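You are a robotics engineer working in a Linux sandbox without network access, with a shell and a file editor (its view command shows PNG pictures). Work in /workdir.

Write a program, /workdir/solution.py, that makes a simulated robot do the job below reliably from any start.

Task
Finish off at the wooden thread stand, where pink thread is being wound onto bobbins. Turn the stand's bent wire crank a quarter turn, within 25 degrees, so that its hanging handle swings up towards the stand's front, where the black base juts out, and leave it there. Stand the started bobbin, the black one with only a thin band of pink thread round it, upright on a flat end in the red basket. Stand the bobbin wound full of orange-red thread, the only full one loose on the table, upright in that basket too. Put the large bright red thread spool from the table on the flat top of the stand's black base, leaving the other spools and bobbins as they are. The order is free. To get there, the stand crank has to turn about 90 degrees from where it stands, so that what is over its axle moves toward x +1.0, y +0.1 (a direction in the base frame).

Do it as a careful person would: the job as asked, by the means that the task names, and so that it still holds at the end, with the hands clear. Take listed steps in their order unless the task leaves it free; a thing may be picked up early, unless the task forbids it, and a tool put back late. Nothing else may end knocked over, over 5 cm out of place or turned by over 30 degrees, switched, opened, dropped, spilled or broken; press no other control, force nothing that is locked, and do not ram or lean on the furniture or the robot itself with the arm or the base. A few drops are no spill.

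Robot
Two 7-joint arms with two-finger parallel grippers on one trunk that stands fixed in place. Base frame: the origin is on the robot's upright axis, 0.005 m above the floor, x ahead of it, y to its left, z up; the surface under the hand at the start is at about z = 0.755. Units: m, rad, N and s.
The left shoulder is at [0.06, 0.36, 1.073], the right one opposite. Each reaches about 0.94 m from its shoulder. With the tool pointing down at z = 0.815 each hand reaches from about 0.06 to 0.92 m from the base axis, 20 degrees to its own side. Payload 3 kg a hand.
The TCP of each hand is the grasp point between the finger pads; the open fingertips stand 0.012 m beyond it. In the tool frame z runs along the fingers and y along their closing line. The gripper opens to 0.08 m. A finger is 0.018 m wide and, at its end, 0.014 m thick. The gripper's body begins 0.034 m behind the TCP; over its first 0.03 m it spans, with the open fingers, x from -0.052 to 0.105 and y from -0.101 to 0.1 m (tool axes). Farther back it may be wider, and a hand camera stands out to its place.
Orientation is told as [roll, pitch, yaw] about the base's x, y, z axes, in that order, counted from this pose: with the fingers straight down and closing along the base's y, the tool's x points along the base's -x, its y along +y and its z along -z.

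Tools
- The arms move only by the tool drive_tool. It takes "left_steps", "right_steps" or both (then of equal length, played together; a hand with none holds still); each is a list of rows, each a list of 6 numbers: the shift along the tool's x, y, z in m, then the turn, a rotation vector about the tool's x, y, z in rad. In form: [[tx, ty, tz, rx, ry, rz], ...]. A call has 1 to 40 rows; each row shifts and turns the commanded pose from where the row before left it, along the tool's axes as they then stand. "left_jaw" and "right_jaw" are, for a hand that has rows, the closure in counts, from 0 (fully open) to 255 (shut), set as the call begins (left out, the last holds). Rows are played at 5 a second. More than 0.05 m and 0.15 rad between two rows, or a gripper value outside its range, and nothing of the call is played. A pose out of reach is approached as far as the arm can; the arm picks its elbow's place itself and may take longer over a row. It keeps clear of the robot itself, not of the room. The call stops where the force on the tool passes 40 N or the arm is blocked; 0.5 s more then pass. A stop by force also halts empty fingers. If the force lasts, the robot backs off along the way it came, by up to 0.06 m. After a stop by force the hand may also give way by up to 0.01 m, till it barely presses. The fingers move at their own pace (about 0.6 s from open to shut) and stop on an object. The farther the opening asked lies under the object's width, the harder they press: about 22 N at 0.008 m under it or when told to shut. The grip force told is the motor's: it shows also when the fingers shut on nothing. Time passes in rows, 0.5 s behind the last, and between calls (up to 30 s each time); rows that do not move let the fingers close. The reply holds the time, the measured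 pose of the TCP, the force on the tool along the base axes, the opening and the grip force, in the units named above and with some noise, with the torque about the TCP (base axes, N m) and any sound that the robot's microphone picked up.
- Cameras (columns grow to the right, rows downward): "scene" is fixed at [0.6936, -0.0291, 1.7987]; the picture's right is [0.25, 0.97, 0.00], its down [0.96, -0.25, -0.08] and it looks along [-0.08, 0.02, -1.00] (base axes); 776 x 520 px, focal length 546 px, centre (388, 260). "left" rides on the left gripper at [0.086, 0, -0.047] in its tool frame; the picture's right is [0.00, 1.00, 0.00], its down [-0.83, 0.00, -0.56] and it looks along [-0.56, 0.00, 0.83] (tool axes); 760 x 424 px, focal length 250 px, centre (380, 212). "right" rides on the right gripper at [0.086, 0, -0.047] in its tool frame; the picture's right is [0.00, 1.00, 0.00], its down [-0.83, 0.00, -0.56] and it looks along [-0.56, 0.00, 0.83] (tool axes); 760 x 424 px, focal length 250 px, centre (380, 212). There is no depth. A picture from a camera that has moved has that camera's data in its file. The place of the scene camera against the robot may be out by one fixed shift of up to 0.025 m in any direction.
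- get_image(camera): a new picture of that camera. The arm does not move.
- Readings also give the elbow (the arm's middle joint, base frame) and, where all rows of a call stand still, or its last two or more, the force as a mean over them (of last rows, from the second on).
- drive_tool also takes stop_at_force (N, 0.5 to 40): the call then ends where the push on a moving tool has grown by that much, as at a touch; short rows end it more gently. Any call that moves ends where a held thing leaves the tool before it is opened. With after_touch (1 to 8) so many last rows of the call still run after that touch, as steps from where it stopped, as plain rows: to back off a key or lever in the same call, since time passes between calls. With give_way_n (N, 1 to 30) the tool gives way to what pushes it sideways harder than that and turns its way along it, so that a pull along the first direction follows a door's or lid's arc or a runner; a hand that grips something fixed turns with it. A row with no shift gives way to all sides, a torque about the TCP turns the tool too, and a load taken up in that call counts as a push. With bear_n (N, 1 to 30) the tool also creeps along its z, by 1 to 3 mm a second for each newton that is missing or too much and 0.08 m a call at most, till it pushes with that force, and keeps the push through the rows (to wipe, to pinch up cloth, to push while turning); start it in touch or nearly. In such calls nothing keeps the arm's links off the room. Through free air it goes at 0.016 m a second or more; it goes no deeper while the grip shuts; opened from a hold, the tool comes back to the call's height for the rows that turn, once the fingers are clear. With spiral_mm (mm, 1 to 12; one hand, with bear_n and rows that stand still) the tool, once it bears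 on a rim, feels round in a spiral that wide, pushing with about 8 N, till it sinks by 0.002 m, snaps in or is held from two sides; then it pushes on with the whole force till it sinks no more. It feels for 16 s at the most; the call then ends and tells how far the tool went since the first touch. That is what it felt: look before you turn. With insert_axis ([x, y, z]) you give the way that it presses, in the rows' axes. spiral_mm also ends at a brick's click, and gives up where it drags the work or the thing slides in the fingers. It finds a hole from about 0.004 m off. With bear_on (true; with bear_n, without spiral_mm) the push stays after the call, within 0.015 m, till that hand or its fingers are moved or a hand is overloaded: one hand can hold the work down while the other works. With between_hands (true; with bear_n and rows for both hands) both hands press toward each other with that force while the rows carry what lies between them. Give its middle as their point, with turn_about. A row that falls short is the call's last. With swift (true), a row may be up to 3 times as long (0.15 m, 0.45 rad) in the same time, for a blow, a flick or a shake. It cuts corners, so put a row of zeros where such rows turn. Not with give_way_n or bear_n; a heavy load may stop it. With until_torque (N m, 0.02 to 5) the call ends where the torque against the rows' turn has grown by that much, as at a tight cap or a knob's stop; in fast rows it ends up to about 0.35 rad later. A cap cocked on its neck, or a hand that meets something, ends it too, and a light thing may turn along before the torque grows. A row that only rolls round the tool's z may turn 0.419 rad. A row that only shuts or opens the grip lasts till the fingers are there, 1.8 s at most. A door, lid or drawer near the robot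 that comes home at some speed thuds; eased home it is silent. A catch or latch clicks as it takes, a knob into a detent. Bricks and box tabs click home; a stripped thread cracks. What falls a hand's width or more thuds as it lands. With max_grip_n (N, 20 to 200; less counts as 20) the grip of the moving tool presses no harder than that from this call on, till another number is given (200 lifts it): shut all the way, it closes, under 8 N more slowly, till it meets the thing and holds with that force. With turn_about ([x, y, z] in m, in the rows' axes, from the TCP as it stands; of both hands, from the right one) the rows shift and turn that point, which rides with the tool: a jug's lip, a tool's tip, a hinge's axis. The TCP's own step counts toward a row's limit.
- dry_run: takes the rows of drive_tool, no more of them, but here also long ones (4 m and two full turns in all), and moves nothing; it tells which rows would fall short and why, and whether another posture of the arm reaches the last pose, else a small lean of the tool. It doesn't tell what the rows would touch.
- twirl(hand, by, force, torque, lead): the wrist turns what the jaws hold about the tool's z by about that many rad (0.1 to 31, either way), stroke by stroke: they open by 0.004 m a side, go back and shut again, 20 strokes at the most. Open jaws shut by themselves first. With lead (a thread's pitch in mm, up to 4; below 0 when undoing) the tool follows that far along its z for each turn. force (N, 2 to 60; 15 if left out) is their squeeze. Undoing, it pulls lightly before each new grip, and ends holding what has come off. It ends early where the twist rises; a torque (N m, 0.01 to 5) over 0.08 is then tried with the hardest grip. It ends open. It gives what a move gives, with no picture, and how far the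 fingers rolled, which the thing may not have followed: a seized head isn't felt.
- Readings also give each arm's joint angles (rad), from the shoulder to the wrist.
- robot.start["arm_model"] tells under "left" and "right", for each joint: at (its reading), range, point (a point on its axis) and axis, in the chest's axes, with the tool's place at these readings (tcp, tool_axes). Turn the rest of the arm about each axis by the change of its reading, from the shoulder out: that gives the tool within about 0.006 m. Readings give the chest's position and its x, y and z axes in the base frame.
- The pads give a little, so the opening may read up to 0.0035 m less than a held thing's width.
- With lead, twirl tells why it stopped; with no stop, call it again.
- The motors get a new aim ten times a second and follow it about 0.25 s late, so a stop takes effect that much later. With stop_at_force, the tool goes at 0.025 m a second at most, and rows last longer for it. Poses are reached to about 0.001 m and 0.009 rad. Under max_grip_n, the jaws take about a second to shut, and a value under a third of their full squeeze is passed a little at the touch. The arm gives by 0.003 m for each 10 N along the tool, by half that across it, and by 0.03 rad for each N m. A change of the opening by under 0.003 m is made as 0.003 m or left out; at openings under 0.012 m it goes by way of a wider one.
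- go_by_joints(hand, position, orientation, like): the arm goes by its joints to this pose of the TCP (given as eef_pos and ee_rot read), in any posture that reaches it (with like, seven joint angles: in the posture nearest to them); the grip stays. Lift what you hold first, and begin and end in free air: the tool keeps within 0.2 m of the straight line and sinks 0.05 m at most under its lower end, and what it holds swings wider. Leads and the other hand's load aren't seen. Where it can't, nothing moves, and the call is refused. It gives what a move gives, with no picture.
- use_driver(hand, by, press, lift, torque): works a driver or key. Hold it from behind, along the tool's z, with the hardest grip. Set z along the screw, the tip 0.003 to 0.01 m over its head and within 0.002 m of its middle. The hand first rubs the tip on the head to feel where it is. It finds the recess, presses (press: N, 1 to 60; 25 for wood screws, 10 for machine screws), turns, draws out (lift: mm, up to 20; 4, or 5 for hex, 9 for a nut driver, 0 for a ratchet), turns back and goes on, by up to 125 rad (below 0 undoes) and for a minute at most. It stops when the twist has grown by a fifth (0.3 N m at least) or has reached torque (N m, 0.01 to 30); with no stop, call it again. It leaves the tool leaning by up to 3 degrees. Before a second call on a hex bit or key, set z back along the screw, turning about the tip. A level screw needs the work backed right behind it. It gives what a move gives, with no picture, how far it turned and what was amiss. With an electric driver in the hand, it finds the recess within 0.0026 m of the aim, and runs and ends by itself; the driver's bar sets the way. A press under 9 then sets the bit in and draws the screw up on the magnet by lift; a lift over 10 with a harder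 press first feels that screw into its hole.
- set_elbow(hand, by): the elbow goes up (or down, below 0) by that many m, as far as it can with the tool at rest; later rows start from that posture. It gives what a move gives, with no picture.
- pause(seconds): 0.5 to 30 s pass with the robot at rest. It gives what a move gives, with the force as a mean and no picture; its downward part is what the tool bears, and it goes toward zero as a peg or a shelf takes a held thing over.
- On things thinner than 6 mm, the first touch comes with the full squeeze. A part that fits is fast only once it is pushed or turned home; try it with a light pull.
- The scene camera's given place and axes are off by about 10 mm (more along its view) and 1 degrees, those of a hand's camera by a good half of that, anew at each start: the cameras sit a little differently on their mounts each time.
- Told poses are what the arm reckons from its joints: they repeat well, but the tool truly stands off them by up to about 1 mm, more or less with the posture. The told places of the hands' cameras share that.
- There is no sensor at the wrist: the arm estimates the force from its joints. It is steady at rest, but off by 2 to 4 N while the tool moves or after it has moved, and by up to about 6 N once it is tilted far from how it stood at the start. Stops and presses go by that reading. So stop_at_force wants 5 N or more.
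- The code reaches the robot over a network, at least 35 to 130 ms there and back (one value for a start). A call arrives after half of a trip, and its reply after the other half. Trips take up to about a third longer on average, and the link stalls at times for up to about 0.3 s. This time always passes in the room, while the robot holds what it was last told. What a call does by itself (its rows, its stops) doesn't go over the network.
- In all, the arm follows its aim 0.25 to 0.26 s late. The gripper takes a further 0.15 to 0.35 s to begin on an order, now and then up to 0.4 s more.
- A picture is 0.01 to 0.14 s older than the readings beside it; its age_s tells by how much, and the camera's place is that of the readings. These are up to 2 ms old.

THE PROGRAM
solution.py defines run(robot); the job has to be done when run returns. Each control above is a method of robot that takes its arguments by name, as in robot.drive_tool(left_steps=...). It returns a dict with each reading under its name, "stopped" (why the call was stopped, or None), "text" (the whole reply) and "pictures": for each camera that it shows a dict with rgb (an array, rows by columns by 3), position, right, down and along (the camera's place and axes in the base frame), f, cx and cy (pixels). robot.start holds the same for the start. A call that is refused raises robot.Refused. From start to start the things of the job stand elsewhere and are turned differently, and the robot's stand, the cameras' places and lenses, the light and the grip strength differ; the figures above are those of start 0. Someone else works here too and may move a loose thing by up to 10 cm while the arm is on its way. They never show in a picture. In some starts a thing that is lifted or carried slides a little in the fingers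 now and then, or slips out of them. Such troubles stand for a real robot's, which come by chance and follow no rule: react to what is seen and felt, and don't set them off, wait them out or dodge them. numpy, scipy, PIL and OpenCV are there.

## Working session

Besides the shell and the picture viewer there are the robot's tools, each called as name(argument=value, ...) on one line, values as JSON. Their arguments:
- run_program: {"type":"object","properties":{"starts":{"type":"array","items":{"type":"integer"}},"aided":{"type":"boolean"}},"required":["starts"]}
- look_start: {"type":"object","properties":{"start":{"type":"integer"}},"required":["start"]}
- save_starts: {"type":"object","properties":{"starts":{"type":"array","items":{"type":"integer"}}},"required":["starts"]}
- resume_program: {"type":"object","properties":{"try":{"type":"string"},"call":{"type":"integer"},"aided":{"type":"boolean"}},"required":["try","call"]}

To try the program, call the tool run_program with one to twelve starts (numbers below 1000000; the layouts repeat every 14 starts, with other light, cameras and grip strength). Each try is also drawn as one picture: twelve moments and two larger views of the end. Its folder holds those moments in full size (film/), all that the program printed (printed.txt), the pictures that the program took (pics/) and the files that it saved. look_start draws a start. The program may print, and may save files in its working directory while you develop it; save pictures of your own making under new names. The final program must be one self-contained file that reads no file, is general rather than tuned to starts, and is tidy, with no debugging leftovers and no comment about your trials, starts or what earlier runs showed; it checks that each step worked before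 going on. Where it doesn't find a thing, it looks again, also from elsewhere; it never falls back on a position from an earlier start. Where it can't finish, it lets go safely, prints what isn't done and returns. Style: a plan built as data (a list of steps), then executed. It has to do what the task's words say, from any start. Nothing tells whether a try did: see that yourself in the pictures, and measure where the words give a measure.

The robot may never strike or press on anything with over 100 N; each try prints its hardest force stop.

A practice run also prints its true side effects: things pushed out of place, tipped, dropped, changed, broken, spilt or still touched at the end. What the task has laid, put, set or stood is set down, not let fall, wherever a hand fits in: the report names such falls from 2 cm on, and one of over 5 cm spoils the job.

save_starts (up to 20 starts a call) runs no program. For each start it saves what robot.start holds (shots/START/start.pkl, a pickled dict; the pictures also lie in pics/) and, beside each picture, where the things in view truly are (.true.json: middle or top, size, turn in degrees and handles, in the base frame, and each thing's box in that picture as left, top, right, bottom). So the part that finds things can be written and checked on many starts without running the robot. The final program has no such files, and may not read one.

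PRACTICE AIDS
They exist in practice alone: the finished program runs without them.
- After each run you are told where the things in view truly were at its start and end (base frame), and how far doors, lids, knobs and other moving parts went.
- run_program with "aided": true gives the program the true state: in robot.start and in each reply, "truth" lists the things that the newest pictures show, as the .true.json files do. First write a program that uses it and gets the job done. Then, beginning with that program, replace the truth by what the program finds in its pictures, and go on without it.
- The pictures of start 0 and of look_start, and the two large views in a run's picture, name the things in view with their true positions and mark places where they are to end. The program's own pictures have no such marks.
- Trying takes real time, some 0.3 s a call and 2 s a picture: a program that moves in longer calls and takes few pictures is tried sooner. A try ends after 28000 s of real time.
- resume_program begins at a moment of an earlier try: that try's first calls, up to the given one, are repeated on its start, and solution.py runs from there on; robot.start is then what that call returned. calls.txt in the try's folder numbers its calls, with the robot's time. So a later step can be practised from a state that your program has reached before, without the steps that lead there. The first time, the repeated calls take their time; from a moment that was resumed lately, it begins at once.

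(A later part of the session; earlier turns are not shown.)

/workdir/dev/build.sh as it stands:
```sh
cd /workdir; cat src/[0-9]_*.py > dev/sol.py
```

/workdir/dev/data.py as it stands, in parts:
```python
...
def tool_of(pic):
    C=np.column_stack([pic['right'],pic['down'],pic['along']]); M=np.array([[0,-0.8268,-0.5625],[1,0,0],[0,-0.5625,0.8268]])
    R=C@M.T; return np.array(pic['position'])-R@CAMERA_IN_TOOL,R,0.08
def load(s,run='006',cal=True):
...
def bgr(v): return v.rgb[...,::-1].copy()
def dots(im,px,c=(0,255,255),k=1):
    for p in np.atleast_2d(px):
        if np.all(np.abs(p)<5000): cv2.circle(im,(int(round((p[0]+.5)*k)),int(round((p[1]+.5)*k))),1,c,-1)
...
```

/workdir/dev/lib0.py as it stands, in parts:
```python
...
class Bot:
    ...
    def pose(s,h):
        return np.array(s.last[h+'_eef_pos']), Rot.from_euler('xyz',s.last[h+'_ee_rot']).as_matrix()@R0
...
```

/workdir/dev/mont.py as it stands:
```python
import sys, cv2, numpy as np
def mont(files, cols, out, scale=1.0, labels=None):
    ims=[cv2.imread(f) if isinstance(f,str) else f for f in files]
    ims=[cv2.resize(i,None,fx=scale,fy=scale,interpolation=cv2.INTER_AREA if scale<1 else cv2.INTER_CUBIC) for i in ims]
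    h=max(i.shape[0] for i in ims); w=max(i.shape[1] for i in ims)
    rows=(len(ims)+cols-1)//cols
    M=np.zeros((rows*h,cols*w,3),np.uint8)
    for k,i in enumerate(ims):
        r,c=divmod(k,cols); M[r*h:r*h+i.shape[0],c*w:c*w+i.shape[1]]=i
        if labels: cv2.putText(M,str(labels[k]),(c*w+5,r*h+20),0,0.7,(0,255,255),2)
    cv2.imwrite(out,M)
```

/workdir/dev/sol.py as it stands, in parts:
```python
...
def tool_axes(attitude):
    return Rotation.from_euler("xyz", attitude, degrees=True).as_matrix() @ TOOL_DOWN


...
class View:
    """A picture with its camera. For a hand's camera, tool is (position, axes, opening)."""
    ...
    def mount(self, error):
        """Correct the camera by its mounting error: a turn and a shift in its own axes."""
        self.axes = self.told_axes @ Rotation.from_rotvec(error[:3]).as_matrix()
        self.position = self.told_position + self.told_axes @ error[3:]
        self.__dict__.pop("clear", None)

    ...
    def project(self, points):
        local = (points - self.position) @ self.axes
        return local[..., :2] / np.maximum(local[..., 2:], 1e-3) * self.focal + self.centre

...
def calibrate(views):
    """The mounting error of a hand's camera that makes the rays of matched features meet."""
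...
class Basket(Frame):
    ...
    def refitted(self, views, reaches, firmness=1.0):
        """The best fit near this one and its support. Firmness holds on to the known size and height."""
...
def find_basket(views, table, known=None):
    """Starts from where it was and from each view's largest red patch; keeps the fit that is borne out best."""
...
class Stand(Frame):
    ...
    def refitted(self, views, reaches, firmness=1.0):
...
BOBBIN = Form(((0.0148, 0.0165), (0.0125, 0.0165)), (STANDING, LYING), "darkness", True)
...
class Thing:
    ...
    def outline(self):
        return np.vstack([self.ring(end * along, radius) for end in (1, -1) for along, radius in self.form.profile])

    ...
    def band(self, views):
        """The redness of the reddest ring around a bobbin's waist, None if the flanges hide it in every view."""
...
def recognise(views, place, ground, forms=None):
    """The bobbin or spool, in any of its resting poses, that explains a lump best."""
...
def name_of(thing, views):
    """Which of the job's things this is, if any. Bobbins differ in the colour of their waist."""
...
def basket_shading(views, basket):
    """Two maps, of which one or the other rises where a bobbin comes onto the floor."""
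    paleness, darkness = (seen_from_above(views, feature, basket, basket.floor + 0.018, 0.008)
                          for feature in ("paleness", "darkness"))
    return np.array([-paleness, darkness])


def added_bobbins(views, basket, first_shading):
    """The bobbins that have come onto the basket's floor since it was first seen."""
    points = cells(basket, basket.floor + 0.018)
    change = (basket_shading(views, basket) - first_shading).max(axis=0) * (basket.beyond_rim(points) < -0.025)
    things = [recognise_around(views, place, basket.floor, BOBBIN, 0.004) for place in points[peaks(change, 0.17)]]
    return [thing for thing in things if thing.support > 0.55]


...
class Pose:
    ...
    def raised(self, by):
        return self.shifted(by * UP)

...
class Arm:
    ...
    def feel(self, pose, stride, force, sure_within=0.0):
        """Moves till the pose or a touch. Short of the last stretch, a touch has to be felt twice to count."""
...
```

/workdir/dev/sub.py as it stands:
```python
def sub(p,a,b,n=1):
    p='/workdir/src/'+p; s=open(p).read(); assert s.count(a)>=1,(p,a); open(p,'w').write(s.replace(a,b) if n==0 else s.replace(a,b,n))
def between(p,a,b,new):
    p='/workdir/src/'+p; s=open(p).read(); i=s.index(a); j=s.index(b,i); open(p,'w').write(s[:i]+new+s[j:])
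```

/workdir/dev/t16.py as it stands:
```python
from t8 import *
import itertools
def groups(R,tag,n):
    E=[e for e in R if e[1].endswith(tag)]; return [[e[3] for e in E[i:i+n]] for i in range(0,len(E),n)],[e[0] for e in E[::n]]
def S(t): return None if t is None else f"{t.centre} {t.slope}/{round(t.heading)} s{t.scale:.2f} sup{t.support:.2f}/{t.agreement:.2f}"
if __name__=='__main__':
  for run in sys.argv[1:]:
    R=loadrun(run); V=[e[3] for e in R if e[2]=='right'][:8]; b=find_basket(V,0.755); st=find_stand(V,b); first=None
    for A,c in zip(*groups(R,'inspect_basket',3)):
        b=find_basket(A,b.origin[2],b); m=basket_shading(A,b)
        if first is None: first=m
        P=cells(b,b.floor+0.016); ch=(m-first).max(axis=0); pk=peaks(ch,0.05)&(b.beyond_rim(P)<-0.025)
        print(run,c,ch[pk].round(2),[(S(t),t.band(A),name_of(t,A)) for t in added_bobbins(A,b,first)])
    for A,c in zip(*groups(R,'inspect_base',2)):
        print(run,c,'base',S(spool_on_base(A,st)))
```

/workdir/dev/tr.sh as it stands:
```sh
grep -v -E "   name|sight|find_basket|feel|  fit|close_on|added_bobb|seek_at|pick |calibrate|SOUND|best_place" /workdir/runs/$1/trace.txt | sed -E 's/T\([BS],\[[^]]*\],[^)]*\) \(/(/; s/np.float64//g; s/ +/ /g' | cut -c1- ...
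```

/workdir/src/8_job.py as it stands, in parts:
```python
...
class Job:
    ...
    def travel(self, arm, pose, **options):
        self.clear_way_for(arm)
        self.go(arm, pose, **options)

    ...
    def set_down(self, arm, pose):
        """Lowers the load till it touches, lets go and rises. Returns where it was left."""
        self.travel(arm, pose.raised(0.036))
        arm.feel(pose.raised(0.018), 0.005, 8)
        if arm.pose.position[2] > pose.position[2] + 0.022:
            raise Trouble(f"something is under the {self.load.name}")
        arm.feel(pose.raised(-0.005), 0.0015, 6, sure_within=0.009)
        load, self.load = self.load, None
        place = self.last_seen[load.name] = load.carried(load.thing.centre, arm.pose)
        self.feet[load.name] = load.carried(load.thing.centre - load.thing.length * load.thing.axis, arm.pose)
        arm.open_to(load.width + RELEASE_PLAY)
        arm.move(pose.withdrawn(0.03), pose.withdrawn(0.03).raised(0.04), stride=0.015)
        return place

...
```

View /workdir/runs/024_start102/film.png

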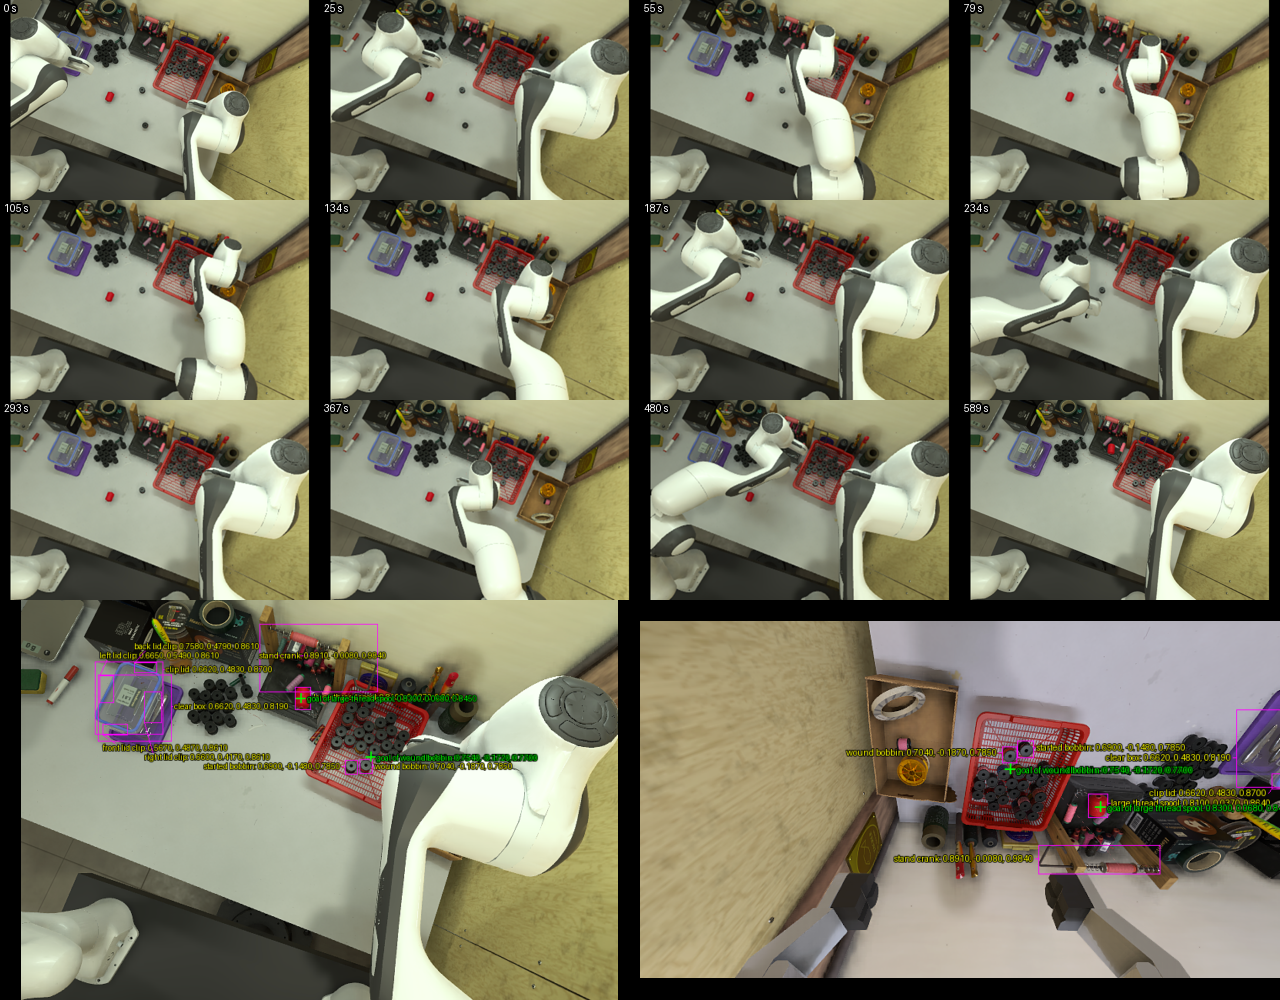

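```bash
cd /workdir && cat >> dev/data.py <<'E'
import json
def loadpics(d,cal=True):
    """list of (name,side,View) from the pics folder of a plain run"""
    out=[]
    for f in sorted(glob.glob(f'/workdir/runs/{d}/pics/*.png')):
        n=os.path.basename(f)[:-4]
        if n.startswith('000'): continue
        p=json.load(open(f[:-4]+'.json')); p['rgb']=cv2.imread(f)[...,::-1].copy()
        out.append((n,n[4:],View(p,tool_of(p))))
    if cal:
        for side in ('left','right'):
            vs=[e[2] for e in out if e[1]==side]; m=calibrate(vs[:8])
            for v in vs: v.mount(m)
    return out
E
cd dev && python - <<'E'
from data import *
P=loadpics('024_start102',cal=False)
for k,(n,s,v) in enumerate(P[:60]): print(k,n,np.round(v.position,3))
print(len(P))
E
```

```text
0 003_left [0.466 0.25  1.147]
1 006_left [0.543 0.333 1.074]
2 008_left [0.574 0.27  1.08 ]
3 010_left [0.627 0.159 1.123]
4 013_left [0.584 0.14  1.03 ]
5 015_left [0.529 0.056 1.071]
6 018_left [ 0.587 -0.013  1.082]
7 020_left [0.39  0.079 1.097]
8 026_right [ 0.466 -0.25   1.148]
9 028_right [ 0.542 -0.334  1.074]
10 031_right [ 0.573 -0.271  1.08 ]
11 033_right [ 0.626 -0.159  1.124]
12 035_right [ 0.583 -0.14   1.031]
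13 038_right [ 0.528 -0.056  1.073]
14 040_right [0.585 0.014 1.082]
15 043_right [ 0.39  -0.08   1.099]
16 046_right [ 0.611 -0.103  1.036]
17 048_right [ 0.599 -0.2    1.036]
18 050_right [ 0.635 -0.156  0.986]
19 053_right [0.372 0.081 0.992]
20 055_right [ 0.37 -0.2   0.99]
21 060_right [ 0.337 -0.058  0.903]
22 067_right [ 0.643 -0.229  0.967]
23 070_right [ 0.611 -0.102  1.036]
24 072_right [ 0.599 -0.201  1.035]
25 075_right [ 0.635 -0.156  0.986]
26 078_right [ 0.643 -0.228  0.968]
27 088_right [ 0.636 -0.049  0.992]
28 091_right [ 0.635 -0.3    0.99 ]
29 096_left [0.399 0.279 1.087]
30 099_left [0.492 0.258 1.098]
31 101_left [0.591 0.12  1.097]
32 103_left [0.491 0.019 1.096]
33 105_left [0.378 0.06  1.087]
34 110_right [ 0.398 -0.281  1.088]
35 113_right [ 0.49  -0.258  1.099]
36 115_right [ 0.59  -0.12   1.099]
37 117_right [ 0.49  -0.018  1.098]
38 119_right [ 0.378 -0.06   1.088]
39 124_left [0.399 0.278 1.087]
40 126_left [0.492 0.26  1.098]
41 129_left [0.591 0.12  1.096]
42 131_left [0.49  0.02  1.098]
43 133_left [0.379 0.06  1.087]
44 138_right [ 0.398 -0.278  1.088]
45 140_right [ 0.491 -0.259  1.099]
46 142_right [ 0.59  -0.12   1.098]
47 144_right [ 0.49  -0.02   1.099]
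48 147_right [ 0.378 -0.06   1.09 ]
49 152_left [0.398 0.279 1.086]
50 154_left [0.492 0.259 1.098]
51 156_left [0.591 0.12  1.097]
52 158_left [0.492 0.019 1.098]
53 161_left [0.378 0.06  1.086]
54 165_right [ 0.398 -0.28   1.087]
55 167_right [ 0.491 -0.259  1.099]
56 170_right [ 0.59  -0.12   1.098]
57 172_right [ 0.491 -0.019  1.099]
58 174_right [ 0.378 -0.06   1.088]
59 179_left [0.399 0.278 1.086]
134
```

```bash
cd /workdir/dev && cat > t41.py <<'E'
from data import *
P=loadpics('024_start102')
V=[e[2] for e in P]
for k,(n,s,v) in enumerate(P[84:]): print(k+84,n,np.round(v.position,3),end=' | ')
b=find_basket(V[8:16],0.755); table=b.origin[2]; print(b)
b=find_basket(V[16:19],table,b); first=basket_shading(V[16:19],b); print(b)
vs=V[23:26]
b=find_basket(vs,table,b); print(b)
pl=np.array([0.704,-0.187,b.floor+0.014])
for sh in [(0,0,0),(0.003,0,0),(-0.003,0,0),(0,0.003,0),(0,-0.003,0),(-0.003,-0.003,0)]:
    t=recognise(vs,pl+sh,b.floor,[BOBBIN]); print(sh,t.centre,t.slope,round(t.scale,3),round(t.support,2),round(t.agreement,2),t.band(vs))
print([(t.centre,t.slope,t.support,t.band(vs),name_of(t,vs)) for t in added_bobbins(vs,b,first)])
t=recognise(vs,pl,b.floor,[BOBBIN])
ims=[]
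for v in vs+[V[26]]:
    c=v.project(pl).astype(int); k=5
    im=cv2.resize(bgr(v),None,fx=k,fy=k,interpolation=cv2.INTER_CUBIC); 
    ims.append(im[(c[1]-45)*k:(c[1]+45)*k,(c[0]-45)*k:(c[0]+45)*k].copy())
    dots(im,v.project(t.outline()),k=k); ims.append(im[(c[1]-45)*k:(c[1]+45)*k,(c[0]-45)*k:(c[0]+45)*k])
mont(ims,4,'o.png',0.7)
E
python t41.py
```

```text
84 245_right [ 0.396 -0.278  1.089] | 85 247_right [ 0.489 -0.257  1.1  ] | 86 249_right [ 0.587 -0.119  1.1  ] | 87 251_right [ 0.489 -0.019  1.099] | 88 253_right [ 0.376 -0.058  1.088] | 89 258_left [0.394 0.281 1.092] | 90 260_left [0.485 0.26  1.1  ] | 91 262_left [0.584 0.119 1.1  ] | 92 264_left [0.485 0.02  1.101] | 93 266_left [0.373 0.06  1.092] | 94 271_right [ 0.397 -0.279  1.09 ] | 95 273_right [ 0.489 -0.259  1.099] | 96 275_right [ 0.588 -0.118  1.099] | 97 277_right [ 0.488 -0.02   1.1  ] | 98 279_right [ 0.377 -0.06   1.089] | 99 281_right [0.488 0.124 0.991] | 100 283_right [ 0.488 -0.08   0.992] | 101 288_right [ 0.572 -0.049  0.903] | 102 295_right [ 0.636 -0.115  0.969] | 103 309_right [ 0.61  -0.101  1.037] | 104 311_right [ 0.597 -0.201  1.036] | 105 313_right [ 0.634 -0.155  0.986] | 106 317_left [0.552 0.163 0.994] | 107 322_right [ 0.553 -0.118  0.992] | 108 326_right [ 0.571 -0.047  0.904] | 109 333_right [ 0.637 -0.098  0.968] | 110 342_right [ 0.61  -0.103  1.037] | 111 344_right [ 0.598 -0.2    1.037] | 112 346_right [ 0.633 -0.154  0.987] | 113 350_left [0.661 0.133 1.08 ] | 114 353_left [0.67  0.052 1.031] | 115 355_left [0.455 0.323 0.994] | 116 357_left [0.456 0.042 0.994] | 117 361_left [0.396 0.186 0.848] | 118 374_left [0.661 0.133 1.081] | 119 376_left [0.67  0.053 1.031] | 120 380_right [ 0.669 -0.05   0.941] | 121 382_right [ 0.676 -0.151  1.062] | 122 384_right [ 0.673 -0.21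   0.931] | 123 397_right [ 0.669 -0.049  0.941] | 124 399_right [ 0.677 -0.151  1.061] | 125 401_right [ 0.674 -0.21   0.931] | 126 403_right [ 0.609 -0.101  1.037] | 127 405_right [ 0.598 -0.201  1.037] | 128 407_right [ 0.635 -0.155  0.986] | 129 412_left [0.664 0.132 1.08 ] | 130 414_left [0.672 0.053 1.03 ] | 131 418_right [ 0.67  -0.049  0.939] | 132 420_right [ 0.679 -0.15   1.061] | 133 422_right [ 0.674 -0.21   0.931] | Basket(origin=array([ 0.7532, -0.1709,  0.7655]), yaw=np.float64(-7.1229244976112485), scale=np.float64(0.9767193932901801))
Basket(origin=array([ 0.753 , -0.1709,  0.7652]), yaw=np.float64(-7.107850360604669), scale=np.float64(0.9762019509329273))
Basket(origin=array([ 0.753 , -0.1708,  0.7653]), yaw=np.float64(-7.11742334851528), scale=np.float64(0.9760021618586895))
(0, 0, 0) [ 0.7019 -0.1894  0.7838] 0 0.889 0.78 0.62 0.50601995
(0.003, 0, 0) [ 0.7029 -0.1894  0.7834] 0 0.867 0.64 0.58 0.5245207
(-0.003, 0, 0) [ 0.7029 -0.1892  0.7835] 0 0.87 0.72 0.61 0.5354131
(0, 0.003, 0) [ 0.7028 -0.1887  0.7837] 0 0.877 0.66 0.59 0.53365475
(0, -0.003, 0) [ 0.7018 -0.195   0.7836] 0 0.876 0.64 0.57 0.49587527
(-0.003, -0.003, 0) [ 0.7029 -0.1894  0.7836] 0 0.873 0.68 0.6 0.5272428
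[]
```

View /workdir/dev/o.png

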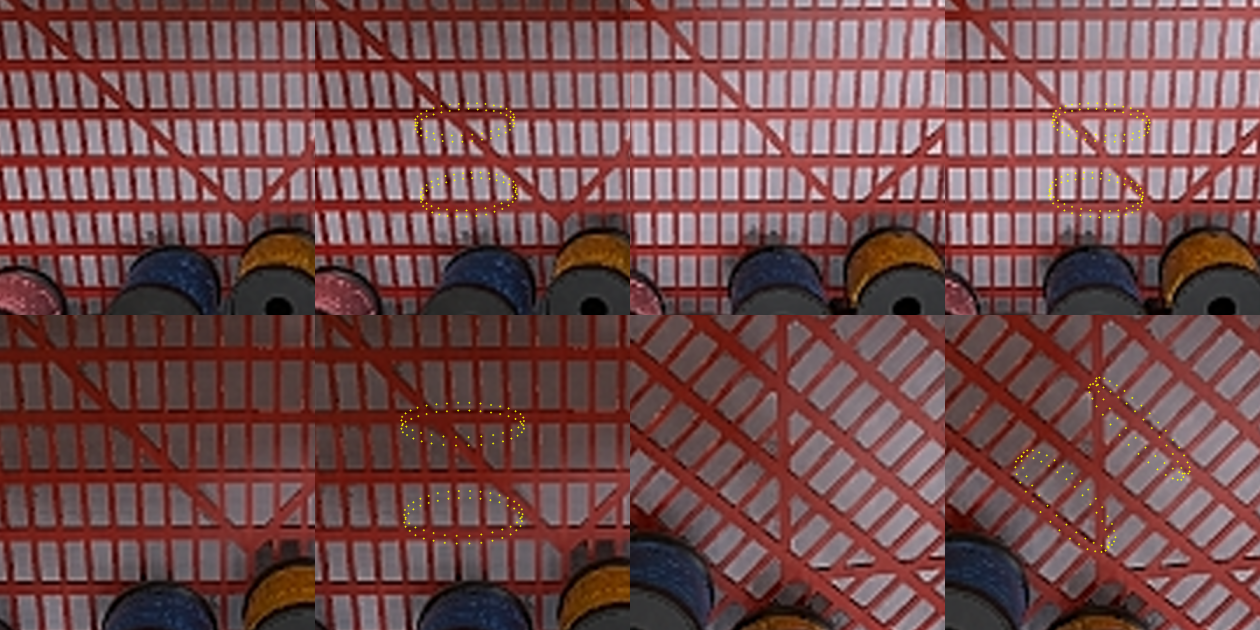

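```bash
cd /workdir/dev && cat > t42.py <<'E'
from data import *
P=loadpics('024_start102')
V=[e[2] for e in P]
b=find_basket(V[8:16],0.755); table=b.origin[2]
b=find_basket(V[16:19],table,b)
for k in (22,26,102,109):
    v=V[k]; v.tool=(v.tool[0],v.tool[1],0.031); v.__dict__.pop('clear',None)
    b2,s=b.refitted([v],(0.006,0.003),firmness=50); print(k,b2.origin-b.origin,b2.yaw-b.yaw,s)
P=loadpics('024_start101')
for k,(n,s,v) in enumerate(P[50:70]): print(k+50,n,np.round(v.position,3))
mont([bgr(P[k][2]) for k in (55,56,57,61,62,63)],2,'o.png',0.85,labels=[P[k][0] for k in (55,56,57,61,62,63)])
E
python t42.py
```

```text
22 [-0.0001 -0.0003  0.0001] -0.022960090620616214 0.5378153
26 [0.0001 0.0001 0.0002] -0.006801160741788159 0.73173183
102 [ 0.0004 -0.0002  0.    ] -0.07592611958921935 0.74
109 [-0.0002 -0.0001  0.0001] -0.0908770930949121 0.78846157
50 179_right [ 0.609 -0.267  1.032]
51 181_right [ 0.648 -0.221  0.981]
52 184_right [0.494 0.118 0.988]
53 186_right [ 0.493 -0.162  0.987]
54 190_right [ 0.459 -0.021  0.897]
55 199_right [ 0.627 -0.168  1.032]
56 201_right [ 0.61  -0.266  1.032]
57 204_right [ 0.648 -0.223  0.981]
58 206_right [0.513 0.055 0.988]
59 208_right [ 0.515 -0.225  0.987]
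60 213_left [0.39  0.28  1.087]
61 215_left [0.484 0.26  1.096]
62 217_left [0.584 0.119 1.095]
63 219_left [0.484 0.02  1.096]
64 221_left [0.37  0.059 1.088]
65 226_right [ 0.399 -0.287  1.097]
66 228_right [ 0.488 -0.267  1.107]
67 230_right [ 0.588 -0.128  1.106]
68 232_right [ 0.49  -0.027  1.108]
69 234_right [ 0.379 -0.068  1.096]
```

View /workdir/dev/o.png

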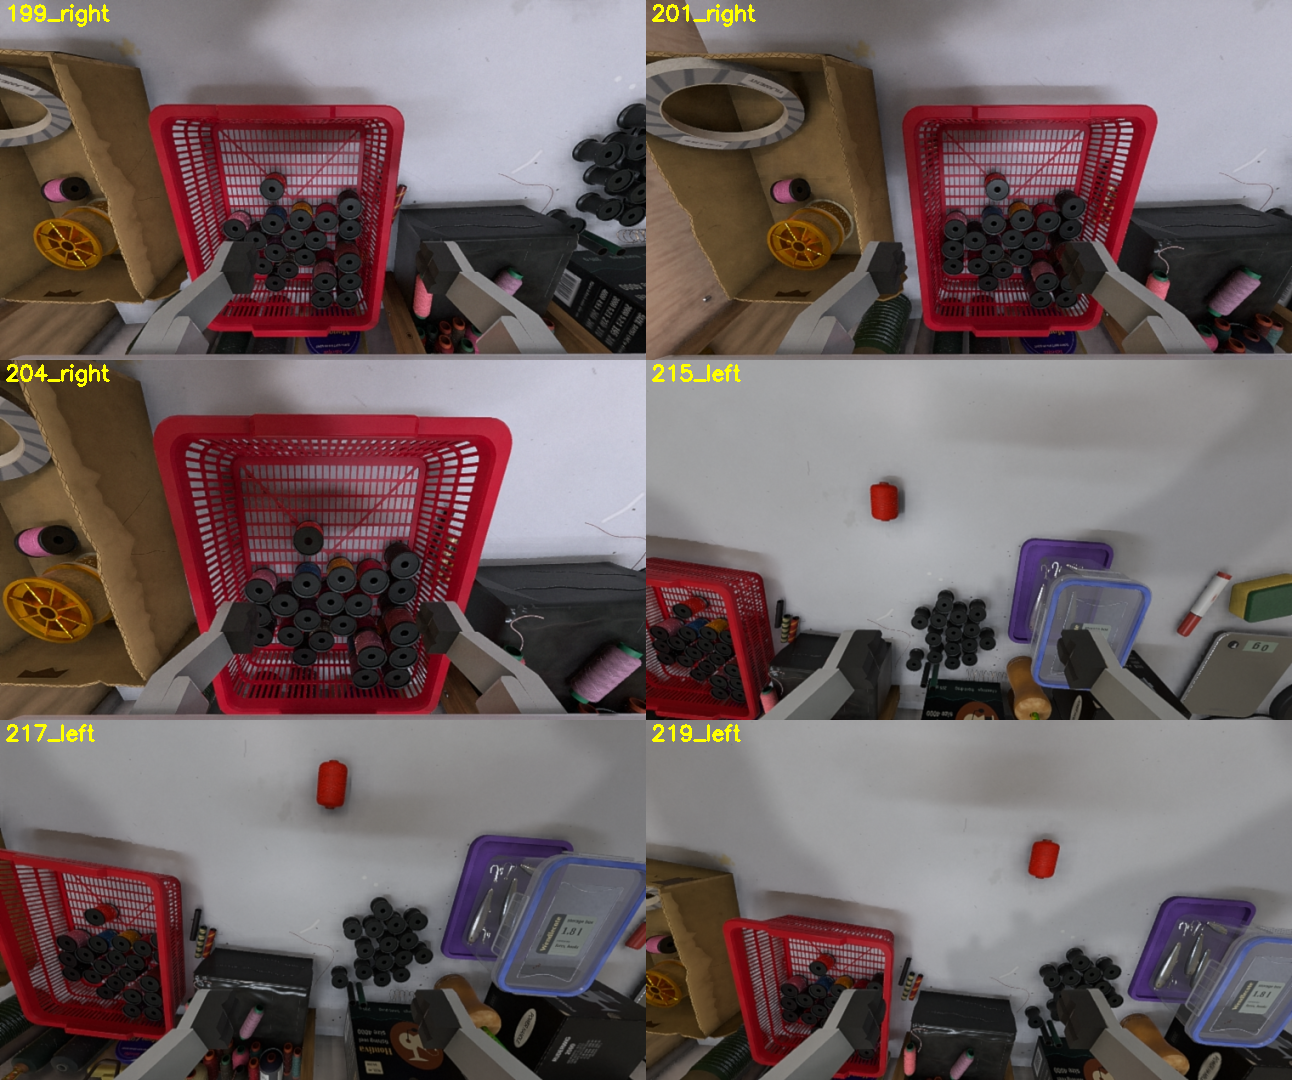

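```bash
cd /workdir/dev && python - <<'E'
from sub import *
sub('8_job.py',"""        self.travel(arm, pose.raised(0.036))
        arm.feel(pose.raised(0.018), 0.005, 8)
""","""        self.travel(arm, pose.raised(0.036))
        self.basket_views = None
        arm.feel(pose.raised(0.018), 0.005, 8)
""")
sub('8_job.py',"""        load = self.load
        if load and load.arm.held_width:""","""        load, self.basket_views = self.load, None
        if load and load.arm.held_width:""")
E
sh tr.sh 025_start101 | head -60; cat t40.py
```

```text
#35 t49 find_stand [8] Basket([ 0.7697 -0.2363 0.7531],-10.1,0.936) -> Stand([ 0.9334 -0.0091 0.967 ],-4.9,sw13.5) 
#45 t66 locate wound bobbin right -> (T(B,[ 0.447 -0.0529 0.7662],90/0,s0.934,sup1.00/1.00),.) 
#46 t66 best_grasp right (FOR_BASKET) -> (FOR_BASKET,P([ 0.447 -0.0529 0.775 ],[ 0. 14. 60.])) 
#52 t77 STOPPED stopped in row 3 (right hand): the held thing left the tool; the commanded pose is now the measured one
While trying to stand the wound bobbin in the basket: it slipped out of the fingers.
#64 t93 locate wound bobbin right -> (T(B,[ 0.4469 -0.0524 0.7661],90/0,s0.932,sup1.00/1.00),.) 
#65 t93 best_grasp right (FOR_BASKET) -> (FOR_BASKET,P([ 0.4469 -0.0524 0.7749],[ 0. 14. 60.])) 
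#79 t120 set_down right P([ 0.7217 -0.2492 0.7788],[ 0. 14. 31.9]) -> [ 0.722 -0.2484 0.7696] 
#90 t133 locate started bobbin right -> (T(B,[ 0.5314 -0.0141 0.7662],90/0,s0.934,sup1.00/1.00),.) 
#91 t133 best_grasp right (FOR_BASKET) -> (FOR_BASKET,P([ 0.5314 -0.0141 0.775 ],[ 0. 14. -30.])) 
#106 t166 set_down right P([ 0.6986 -0.2179 0.7792],[ 0. 14. -38.1]) -> [ 0.6991 -0.2179 0.7697] 
#125 t195 locate large spool right -> (T(S,[0.533 0.1307 0.7717],0/-5,s0.971,sup1.00/0.98),.) 
#126 t195 best_grasp right (FOR_BASE,LAYING) -> (FOR_BASE,P([0.533 0.1307 0.7737],[ 0. -10. -5.2])) 
#133 t206 dry right hand would fall short: row 3, 4 (row 3: the arm is stretched; short by 0.004 m and 0.0 rad; no clear posture reaches the last pose from here; it
While trying to put the large spool on the stand's base: something is under the large spool.
#138 t217 STOPPED stopped in row 8 (right hand): the held thing left the tool; the commanded pose is now the measured one
#147 t228 locate large spool right -> (T(S,[ 0.5444 -0.0325 0.7718],0/179,s0.973,sup0.97/0.97),.) 
#148 t228 best_grasp right (FOR_BASE,LAYING) -> (FOR_BASE,P([ 0.5444 -0.0325 0.7738],[ 0. -10. -1.])) 
#155 t239 dry right hand would fall short: row 2, 3 (row 2: the arm is stretched; short by 0.005 m and 0.0 rad; no clear posture reaches the last pose from here; it
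#156 t239 dry right hand would fall short: row 2, 3 (row 2: the arm is stretched; short by 0.006 m and 0.0 rad; no clear posture reaches the last pose from here; it
#157 t239 dry right hand would fall short: row 2, 3 (row 2: the arm is stretched; short by 0.006 m and 0.0 rad; no clear posture reaches the last pose from here; it
#158 t239 dry right hand would fall short: row 2, 3 (row 2: the arm is stretched; short by 0.007 m and 0.0 rad; no clear posture reaches the last pose from here; it
#159 t239 dry right hand would fall short: row 2, 3 (row 2: the arm is stretched; short by 0.006 m and 0.0 rad; no clear posture reaches the last pose from here; it
#160 t239 dry right hand would fall short: row 2, 3 (row 2: the arm is stretched; short by 0.005 m and 0.0 rad; no clear posture reaches the last pose from here; it
#161 t239 dry right hand would fall short: row 2, 3 (row 2: the arm is stretched; short by 0.005 m and 0.0 rad; no clear posture reaches the last pose from here; it
#162 t239 dry right hand would fall short: row 2, 3 (row 2: the arm is stretched; short by 0.009 m and 0.0 rad; no clear posture reaches the last pose from here; it
#164 t241 STOPPED stopped in row 1 (right hand): the held thing left the tool; the commanded pose is now the measured one
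While trying to put the large spool on the stand's base: it slipped out of the fingers.
#174 t254 locate large spool right -> (T(S,[ 0.5463 -0.0335 0.7717],0/-1,s0.974,sup1.00/0.99),.) 
#175 t254 best_grasp right (FOR_BASE,LAYING) -> (FOR_BASE,P([ 0.5463 -0.0335 0.7737],[ 0. -10. -0.8])) 
#182 t264 dry right hand would fall short: row 2, 3 (row 2: the arm is stretched; short by 0.005 m and 0.0 rad; no clear posture reaches the last pose from here; it
#183 t264 dry right hand would fall short: row 2, 3 (row 2: the arm is stretched; short by 0.004 m and 0.0 rad; no clear posture reaches the last pose from here; it
#184 t264 dry right hand would fall short: row 2, 3 (row 2: the arm is stretched; short by 0.006 m and 0.0 rad; no clear posture reaches the last pose from here; it
#185 t264 dry right hand would fall short: row 2, 3 (row 2: the arm is stretched; short by 0.004 m and 0.0 rad; no clear posture reaches the last pose from here; it
#186 t264 dry right hand would fall short: row 2, 3 (row 2: the arm is stretched; short by 0.005 m and 0.0 rad; no clear posture reaches the last pose from here; it
#187 t264 dry right hand would fall short: row 2, 3 (row 2: the arm is stretched; short by 0.006 m and 0.0 rad; no clear posture reaches the last pose from here; it
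#188 t264 dry right hand would fall short: row 2, 3 (row 2: the arm is stretched; short by 0.012 m and 0.0 rad; no clear posture reaches the last pose from here; it
#189 t264 dry right hand would fall short: row 2, 3 (row 2: the arm is stretched; short by 0.012 m and 0.0 rad; no clear posture reaches the last pose from here; it
#191 t269 STOPPED stopped in row 9 (right hand): the held thing left the tool; the commanded pose is now the measured one
While trying to put the large spool on the stand's base: it slipped out of the fingers.
#208 t297 locate large spool right -> (T(S,[ 0.6477 -0.0349 0.7811],61/3,s0.973,sup1.00/1.00),.) 
#208 t297 best_grasp right (FOR_BASE,LAYING) -> (None,None) 
#208 t297 best_grasp right (UPRIGHTING,LAYING) -> (None,None) 
#209 t301 best_grasp left (UPRIGHTING,LAYING) -> (None,None) 
#210 t301 best_grasp right (TILTED,BY_FINGERTIPS,BY_THE_ENDS) -> (BY_FINGERTIPS,P([ 0.6477 -0.0349 0.7929],[-16. 14. 2.9])) 
#228 t329 set_down right P([0.51 0. 0.7938],[-16. 14. 0.]) -> [0.5103 0.0006 0.783 ] 
#237 t340 locate large spool right -> (T(S,[ 0.51 -0.0034 0.7806],61/9,s0.975,sup1.00/1.00),.) 
#238 t340 best_grasp right (FOR_BASE,LAYING) -> (LAYING,P([ 0.51 -0.0034 0.7826],[ 0. 41. 189.5])) 
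#251 t372 set_down right P([ 0.8344 -0.029 0.8508],[ 0. -20. 9.9]) -> [ 0.8362 -0.0284 0.8559] 
#256 t377 spool_on_base [2] Stand([ 0.9342 -0.0094 0.9667],-5.1,sw13.9) -> T(S,[ 0.8443 -0.0286 0.8498],0/9,s0.985,sup1.00/1.00) 
#262 t386 inspect_crank -> right Stand([ 0.9343 -0.0095 0.9671],-5.1,sw13.8)
#278 t415 inspect_crank -> right Stand([ 0.9361 -0.0102 0.9671],-5.3,sw103.6)
#288 t427 spool_on_base [2] Stand([ 0.9361 -0.0102 0.9671],-5.3,sw103.6) -> T(S,[ 0.8445 -0.03 0.8508],0/10,s0.993,sup1.00/1.00) 
#294 t436 inspect_crank -> right Stand([ 0.9365 -0.0105 0.9672],-5.2,sw103.5)
#295 t439 end
from t34 import *
def inhand(name):
  out=[]
  for run in sorted(os.path.basename(d) for d in glob.glob('/workdir/runs/0[12][0-9]_*')):
    try: R=loadrun(run)
    except Exception as ex: continue
    for e in R:
        v=e[3]
        if v.tool[2]<0.035:
            T=[t for t in (e[4] or []) if t['name']==name and np.linalg.norm(np.array(t['centre'])-v.tool[0])<0.02]
            if T: out.append((run,e[0],v,T[0]))
  return out
if __name__=='__main__':
  D={n:inhand(n) for n in('wound bobbin','started bobbin')}; pickle.dump(D,open('inhand.pkl','wb'))
  for n in D: print([(r[2:3]+r[9:],T.get('tilt'),T['yaw']) for r,c,v,T in D[n]])
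  ims=[]
  for n in D:
    for want in (['017_start14','017_start21','017_start22','018_start25','019_start17'],['023_start14','023_start21','023_start22','023_start25','019_start22']):
      for w in want:
        x=[d for d in D[n] if d[0]==w]
        ims.append(crop(x[0][2],np.array(x[0][3]['centre']),0.018,256,0.6)[20:200] if x else np.zeros((180,256,3),np.uint8))
  mont(ims,5,'o.png')
```

```bash
cd /workdir && grep -E "^#1(2[6-9]|3[0-9]) " runs/025_start101/trace.txt | cut -c1-200; python - <<'E'
import pickle,numpy as np
J=pickle.load(open('/workdir/runs/025_start101/joints.pkl','rb'))
for j in J:
    if 127<=j[0]<=139: print(j[0],j[1],j[3],j[4],j[7],j[8],len(j[9] or []))
E
cat dev/t34.py | head -30
```

```text
#126 t195 best_grasp right T(S,[0.533  0.1307 0.7717],0/-5,s0.971,sup1.00/0.98) (FOR_BASE,LAYING) -> (FOR_BASE,P([0.533  0.1307 0.7737],[  0.  -10.   -5.2])) 
#129 t200   fit /pick T(S,[0.5332 0.1307 0.7718],0/-6,s0.977,sup0.94/0.94)
#130 t202 feel right P([0.5332 0.1307 0.7737],[  0.  -10.   -5.2]) 0.0050 8 -> None [-0.1817  0.0528 -0.6659]
#131 t205 close_on right 0.0373 0.0060 -> None 0.0388
#132 t206 pick right large spool T(S,[0.533  0.1307 0.7717],0/-5,s0.971,sup1.00/0.98) FOR_BASE P([0.533  0.1307 0.7737],[  0.  -10.   -5.2]) -> None 
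#133 t206 dry right hand would fall short: row 3, 4 (row 3: the arm is stretched; short by 0.004 m and 0.0 rad; no clear posture reaches the last pose from here; it
#134 t206 best_place right a(1224, 3) [14] a(1224, 14) a(1224, 14) -> P([ 0.8341 -0.0285  0.8518],[  0.  -10.    4.9]) room 0.0077 merit 0.9981
#136 t212 feel right P([ 0.8341 -0.0285  0.8698],[  0.  -10.    4.9]) 0.0050 8 -> None [-1.6093  0.2464 14.1171]
#138 t217 STOPPED stopped in row 8 (right hand): the held thing left the tool; the commanded pose is now the measured one
#138 t217 SOUND ['heard: thud']
127 /pick [0.555, -0.0099, 0.8987] [0.1, 24.8, 0.0] 0.054 [0.4, -3.7, -1.3] 1
128 /pick [0.5329, 0.131, 0.8192] [-0.2, -9.8, -5.4] 0.054 [0.1, -2.1, 1.7] 9
130 /pick/feel [0.533, 0.1308, 0.773] [-0.3, -10.3, -4.9] 0.054 [-0.2, -1.6, 2.6] 10
131 /pick/close_on [0.5332, 0.131, 0.7733] [0.0, -10.3, -5.0] 0.0388 [-0.1, -1.8, 4.3] 1
132 /pick [0.5337, 0.1301, 0.818] [-0.1, -9.8, -5.5] 0.0392 [-1.0, -1.7, 0.0] 3
135 /set_down [0.8321, -0.0281, 0.8879] [0.2, -10.0, 4.7] 0.038 [-0.8, -3.0, 0.7] 16
136 /set_down/feel [0.8325, -0.0283, 0.8839] [0.2, -10.1, 4.7] 0.038 [-0.9, -1.6, -0.1] 4
137 /set_down [0.6001, -0.1799, 1.0796] [0.1, 0.0, 0.1] 0.038 [0.1, -2.3, -2.3] 0
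138 /set_down [0.569, -0.0338, 0.99] [-0.2, -4.8, -2.5] 0.0224 [0.2, -1.9, 0.2] 17
139  [0.5687, -0.0338, 0.9899] [-0.2, -4.8, -2.5] 0.0796 [-1.0, -2.9, -0.3] 1
# replay every sight() of a run offline and compare with the truth
from t16 import *
import re
def job_of(run):
    tr=open(f'/workdir/runs/{run}/trace.txt').read(); j=Job.__new__(Job); j.last_seen={}
    m=re.search(r'find_stand \[8\] Basket\(\[([^\]]*)\],([-\d.]+),([-\d.]+)\) -> Stand\(\[([^\]]*)\],([-\d.]+),sw([-\d.]+)',tr)
    j.basket=Basket(np.array(m[1].split(),float),float(m[2]),float(m[3])); j.stand=Stand(np.array(m[4].split(),float),float(m[5]),float(m[6])); j.table=j.basket.origin[2]
    return j,tr
if __name__=='__main__':
  for run in sys.argv[1:]:
    R=loadrun(run); j,tr=job_of(run); n=0
    for m in re.finditer(r'#(\d+) t\d+ sight \[(\d+)\] \[([^\]]*)\] ([\d.]+)',tr):
        if int(m[1])>R[-1][0] or n>8: break
        n+=1
        E=[e for e in R if e[0]<=int(m[1])][-int(m[2]):]; t0=time.time()
        f=j.sight([e[3] for e in E],np.array(m[3].split(),float),float(m[4]))
        out=[]
        for k,t in f.items():
            T=[x for e in E for x in (e[4] or []) if x['name']=={'large spool':'large thread spool'}.get(k,k)]
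            d=min([np.linalg.norm(np.array(x['centre'])[:2]-t.centre[:2]) for x in T],default=-1)
            out.append(f"{k[:2]} {t.slope}/{round(t.heading)} {t.support:.2f}/{t.agreement:.2f} d{d*1000:.0f}")
        print(run[-7:],m[1],m[2],f'{time.time()-t0:.1f}s',' | '.join(out))
```

```bash
cd /workdir && sed -n 133,138p runs/025_start101/calls.txt; python - <<'E'
import pickle,numpy as np
J=pickle.load(open('/workdir/runs/025_start101/joints.pkl','rb'))
for j in J:
    if 135<=j[0]<=136 or 244<=j[0]<=251: print(j[0],j[1],j[3],j[4],j[5],j[8],len(j[9] or []))
E
sh dev/build.sh; cat dev/sol.py - > solution.py <<'E'


def run(robot):
    r = robot.start
    print(r['right_eef_pos'], r['right_joint angles'])
    R = tool_axes(np.degrees(r['right_ee_rot']))
    for k in range(2):
        d = (np.array([0.8341, -0.0285, 0.8698]) - r['right_eef_pos']) @ R
        r = robot.drive_tool(right_steps=[[*(d / 4).tolist(), 0, 0, 0]] * 4, stop_at_force=8)
        print(r['stopped'], r['text'][:900])
E
```

```text
133 206.7 s dry_run
134 206.9 s dry_run
135 211.1 s drive_tool
136 212.1 s drive_tool
137 215.3 s go_by_joints
138 217.4 s drive_tool
135 /set_down [0.8321, -0.0281, 0.8879] [0.2, -10.0, 4.7] [0.429, 1.321, -0.044, 0.445, -0.014, 1.21, 0.342] [-0.8, -3.0, 0.7] 16
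136 /set_down/feel [0.8325, -0.0283, 0.8839] [0.2, -10.1, 4.7] [0.429, 1.318, -0.044, 0.463, -0.014, 1.194, 0.342] [-0.9, -1.6, -0.1] 4
244 /pick [0.5093, -0.0035, 0.8274] [0.2, 41.0, -170.6] [0.422, 0.456, 0.237, 2.204, -2.0, 0.429, -0.805] [-3.2, -0.5, -2.9] 3
246 /set_down [0.8343, -0.0281, 0.8875] [0.3, -20.1, 10.1] [0.41, 1.033, 0.009, 1.037, -0.122, 0.733, 0.312] [-2.2, -1.7, 1.4] 35
247 /set_down/feel [0.8341, -0.0287, 0.8687] [-0.2, -20.0, 9.8] [0.415, 1.066, -0.002, 1.025, -0.129, 0.717, 0.326] [-1.4, -1.7, 1.0] 4
248 /set_down/feel [0.8349, -0.0286, 0.8576] [-0.1, -20.4, 9.8] [0.417, 1.084, -0.003, 1.023, -0.129, 0.695, 0.33] [0.4, -2.5, 0.9] 16
249 /set_down/feel [0.8345, -0.0287, 0.8569] [0.2, -20.3, 9.7] [0.414, 1.084, 0.0, 1.023, -0.127, 0.693, 0.328] [-0.1, -1.6, 0.9] 8
250 /set_down [0.8345, -0.0294, 0.857] [-0.2, -19.7, 9.8] [0.415, 1.091, -0.002, 1.009, -0.127, 0.714, 0.326] [0.4, -1.1, 0.2] 1
251 /set_down [0.8346, -0.0287, 0.9206] [0.3, -19.8, 9.6] [0.41, 0.986, 0.007, 1.031, -0.119, 0.789, 0.314] [0.6, -3.2, 0.1] 5
```

resume_program(try="025_start101", call=135, aided=true)

```text
start 101: the program ran to its end; ended at 214 s after 2 calls; force stops 0; side effects: thread tube is still touched; picture: runs/026_start101/film.png
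truly, at the start (base frame, m): stand crank middle [0.924, -0.08, 0.952], turned to 0.0 degrees (shut 0.0, open 360.0); started bobbin middle [0.53, -0.014, 0.766], turned -129.0 degrees; red basket top [0.769, -0.236, 0.755], turned -100.0 degrees; wound bobbin middle [0.446, -0.053, 0.766], turned 19.0 degrees; large thread spool middle [0.533, 0.131, 0.772], turned -96.0 degrees; thread stand base top [0.856, 0.0, 0.83], turned -96.0 degrees; right lid clip middle [0.707, 0.357, 0.846], turned to 0.0 degrees (shut 0.0, open 95.0); empty bobbin middle [0.713, 0.214, 0.766], turned -58.0 degrees; empty bobbin middle [0.746, 0.202, 0.766], turned -57.0 degrees; empty bobbin middle [0.749, 0.167, 0.766], turned -35.0 degrees; empty bobbin middle [0.738, 0.238, 0.766], turned -82.0 degrees; empty bobbin middle [0.733, 0.272, 0.766], turned -45.0 degrees; front lid clip middle [0.618, 0.432, 0.846], turned to 0.0 degrees (shut 0.0, open 95.0); empty bobbin middle [0.774, 0.228, 0.766], turned -36.0 degrees; clip lid middle [0.713, 0.422, 0.855], turned -96.0 degrees; empty bobbin middle [0.767, 0.262, 0.766], turned -71.0 degrees
truly, at the end (base frame, m): stand crank middle [0.924, -0.08, 0.952], turned to 0.0 degrees (shut 0.0, open 360.0); started bobbin middle [0.697, -0.217, 0.77], turned -137.0 degrees; red basket top [0.769, -0.236, 0.755], turned -100.0 degrees; wound bobbin middle [0.722, -0.248, 0.77], turned -7.0 degrees; large thread spool middle [0.833, -0.029, 0.857], turned -85.0 degrees; thread stand base top [0.856, 0.0, 0.83], turned -96.0 degrees; short thread offcut middle [0.825, -0.07, 0.831]; small thread spool middle [0.876, 0.004, 0.84], turned -119.0 degrees; small thread spool middle [0.865, -0.086, 0.839], turned -97.0 degrees; thread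 stand middle [0.899, -0.007, 0.875], turned -96.0 degrees; small thread spool middle [0.953, -0.044, 0.838], turned -96.0 degrees; medium thread spool middle [0.962, -0.023, 0.844], turned -96.0 degrees; small thread spool middle [0.958, -0.061, 0.838], turned -96.0 degrees; small thread spool middle [0.959, 0.001, 0.84], turned -96.0 degrees; small thread spool middle [0.96, -0.069, 0.853], turned -96.0 degrees; rod offcut middle [0.783, -0.088, 0.758], turned -113.0 degrees
truly, parts that move: stand crank turns from 0 (shut) to 360 (open) degrees: 0 at the start, 0 to 0 on the way, 0 at the end; right lid clip turns from 0 (shut) to 95 (open) degrees: 0 at the start, 0 to 0 on the way, 0 at the end; front lid clip turns from 0 (shut) to 95 (open) degrees: 0 at the start, 0 to 0 on the way, 0 at the end; left lid clip turns from 0 (shut) to 95 (open) degrees: 0 at the start, 0 to 0 on the way, 0 at the end; supply spool turns from 0 (shut) to 360 (open) degrees: 0 at the start, 0 to 0 on the way, 0 at the end
[0.8319, -0.0282, 0.8878] [0.429, 1.321, -0.044, 0.445, -0.014, 1.21, 0.342]
None time: 212.1
left_eef_pos: [0.5011, 0.5195, 1.1994]
left_ee_rot: [-0.004, -0.003, -0.002]
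left_force: [0.1, 1.3, -0.4]
left_torque: [-0.18, 0.19, -0.12]
left_width: 0.08
left_grip_force: 0.1
left_joint angles: [0.003, -0.307, -0.304, 2.056, -0.089, 1.379, -0.272]
left_elbow: [0.0387, 0.3851, 1.398]
right_eef_pos: [0.8325, -0.0285, 0.8833]
right_ee_rot: [0.004, -0.176, 0.082]
right_force: [-0.8, -1.3, -0.1]
right_torque: [0.1, -0.25, 0.17]
right_width: 0.038
right_grip_force: 15.5
right_joint angles: [0.428, 1.285, -0.035, 0.524, -0.024, 1.166, 0.344]
right_elbow: [0.358, -0.2268, 1.0829]
right hand out of reach, approached as far as the arm can: row 2 (row 2: the arm is stretched; short by 0.005 m and 0.0 rad)
right joints allow a turn about the tool's z of: [1.745, -4.014]
chest position: [-0.0, -0.0001, 1.073]
chest axes: [[1.0, 0.0, 0.0], [0.0, 1.0, 0.0], [0.0, 0.0, 1.0]]
None time: 213.7
left_eef_pos: [0.5011, 0.5194, 1.1994]
left_ee_rot: [-0.004, -0.003, -0.002]
left_force: [-0.5, 1.6, -0.2]
left_torque: [-0.19, 0.16, -0.2]
left_width: 0.08
left_grip_force: 0.0
left_joint angles: [0.003, -0.307, -0.304, 2.056, -0.089, 1.379, -0.272]
left_elbow: [0.0387, 0.3851, 1.398]
right_eef_pos: [0.8327, -0.0289, 0.8705]
right_ee_rot: [0.004, -0.176, 0.082]
right_force: [-1.0, -3.2, 0.6]
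right_torque: [0.2, -0.16, 0.09]
right_width: 0.038
right_grip_force: 16.5
right_joint angles: [0.426, 1.339, -0.033, 0.457, -0.023, 1.178, 0.344]
right_elbow: [0.3591, -0.228, 1.0649]
right joints allow a turn about the tool's z of: [0.175, 0.0]
chest position: [-0.0, -0.0001, 1.073]
chest axes: [[1.0, 0.0, 0.0], [0.0, 1.0, 0.0], [0.0, 0.0, 1.0]]
```

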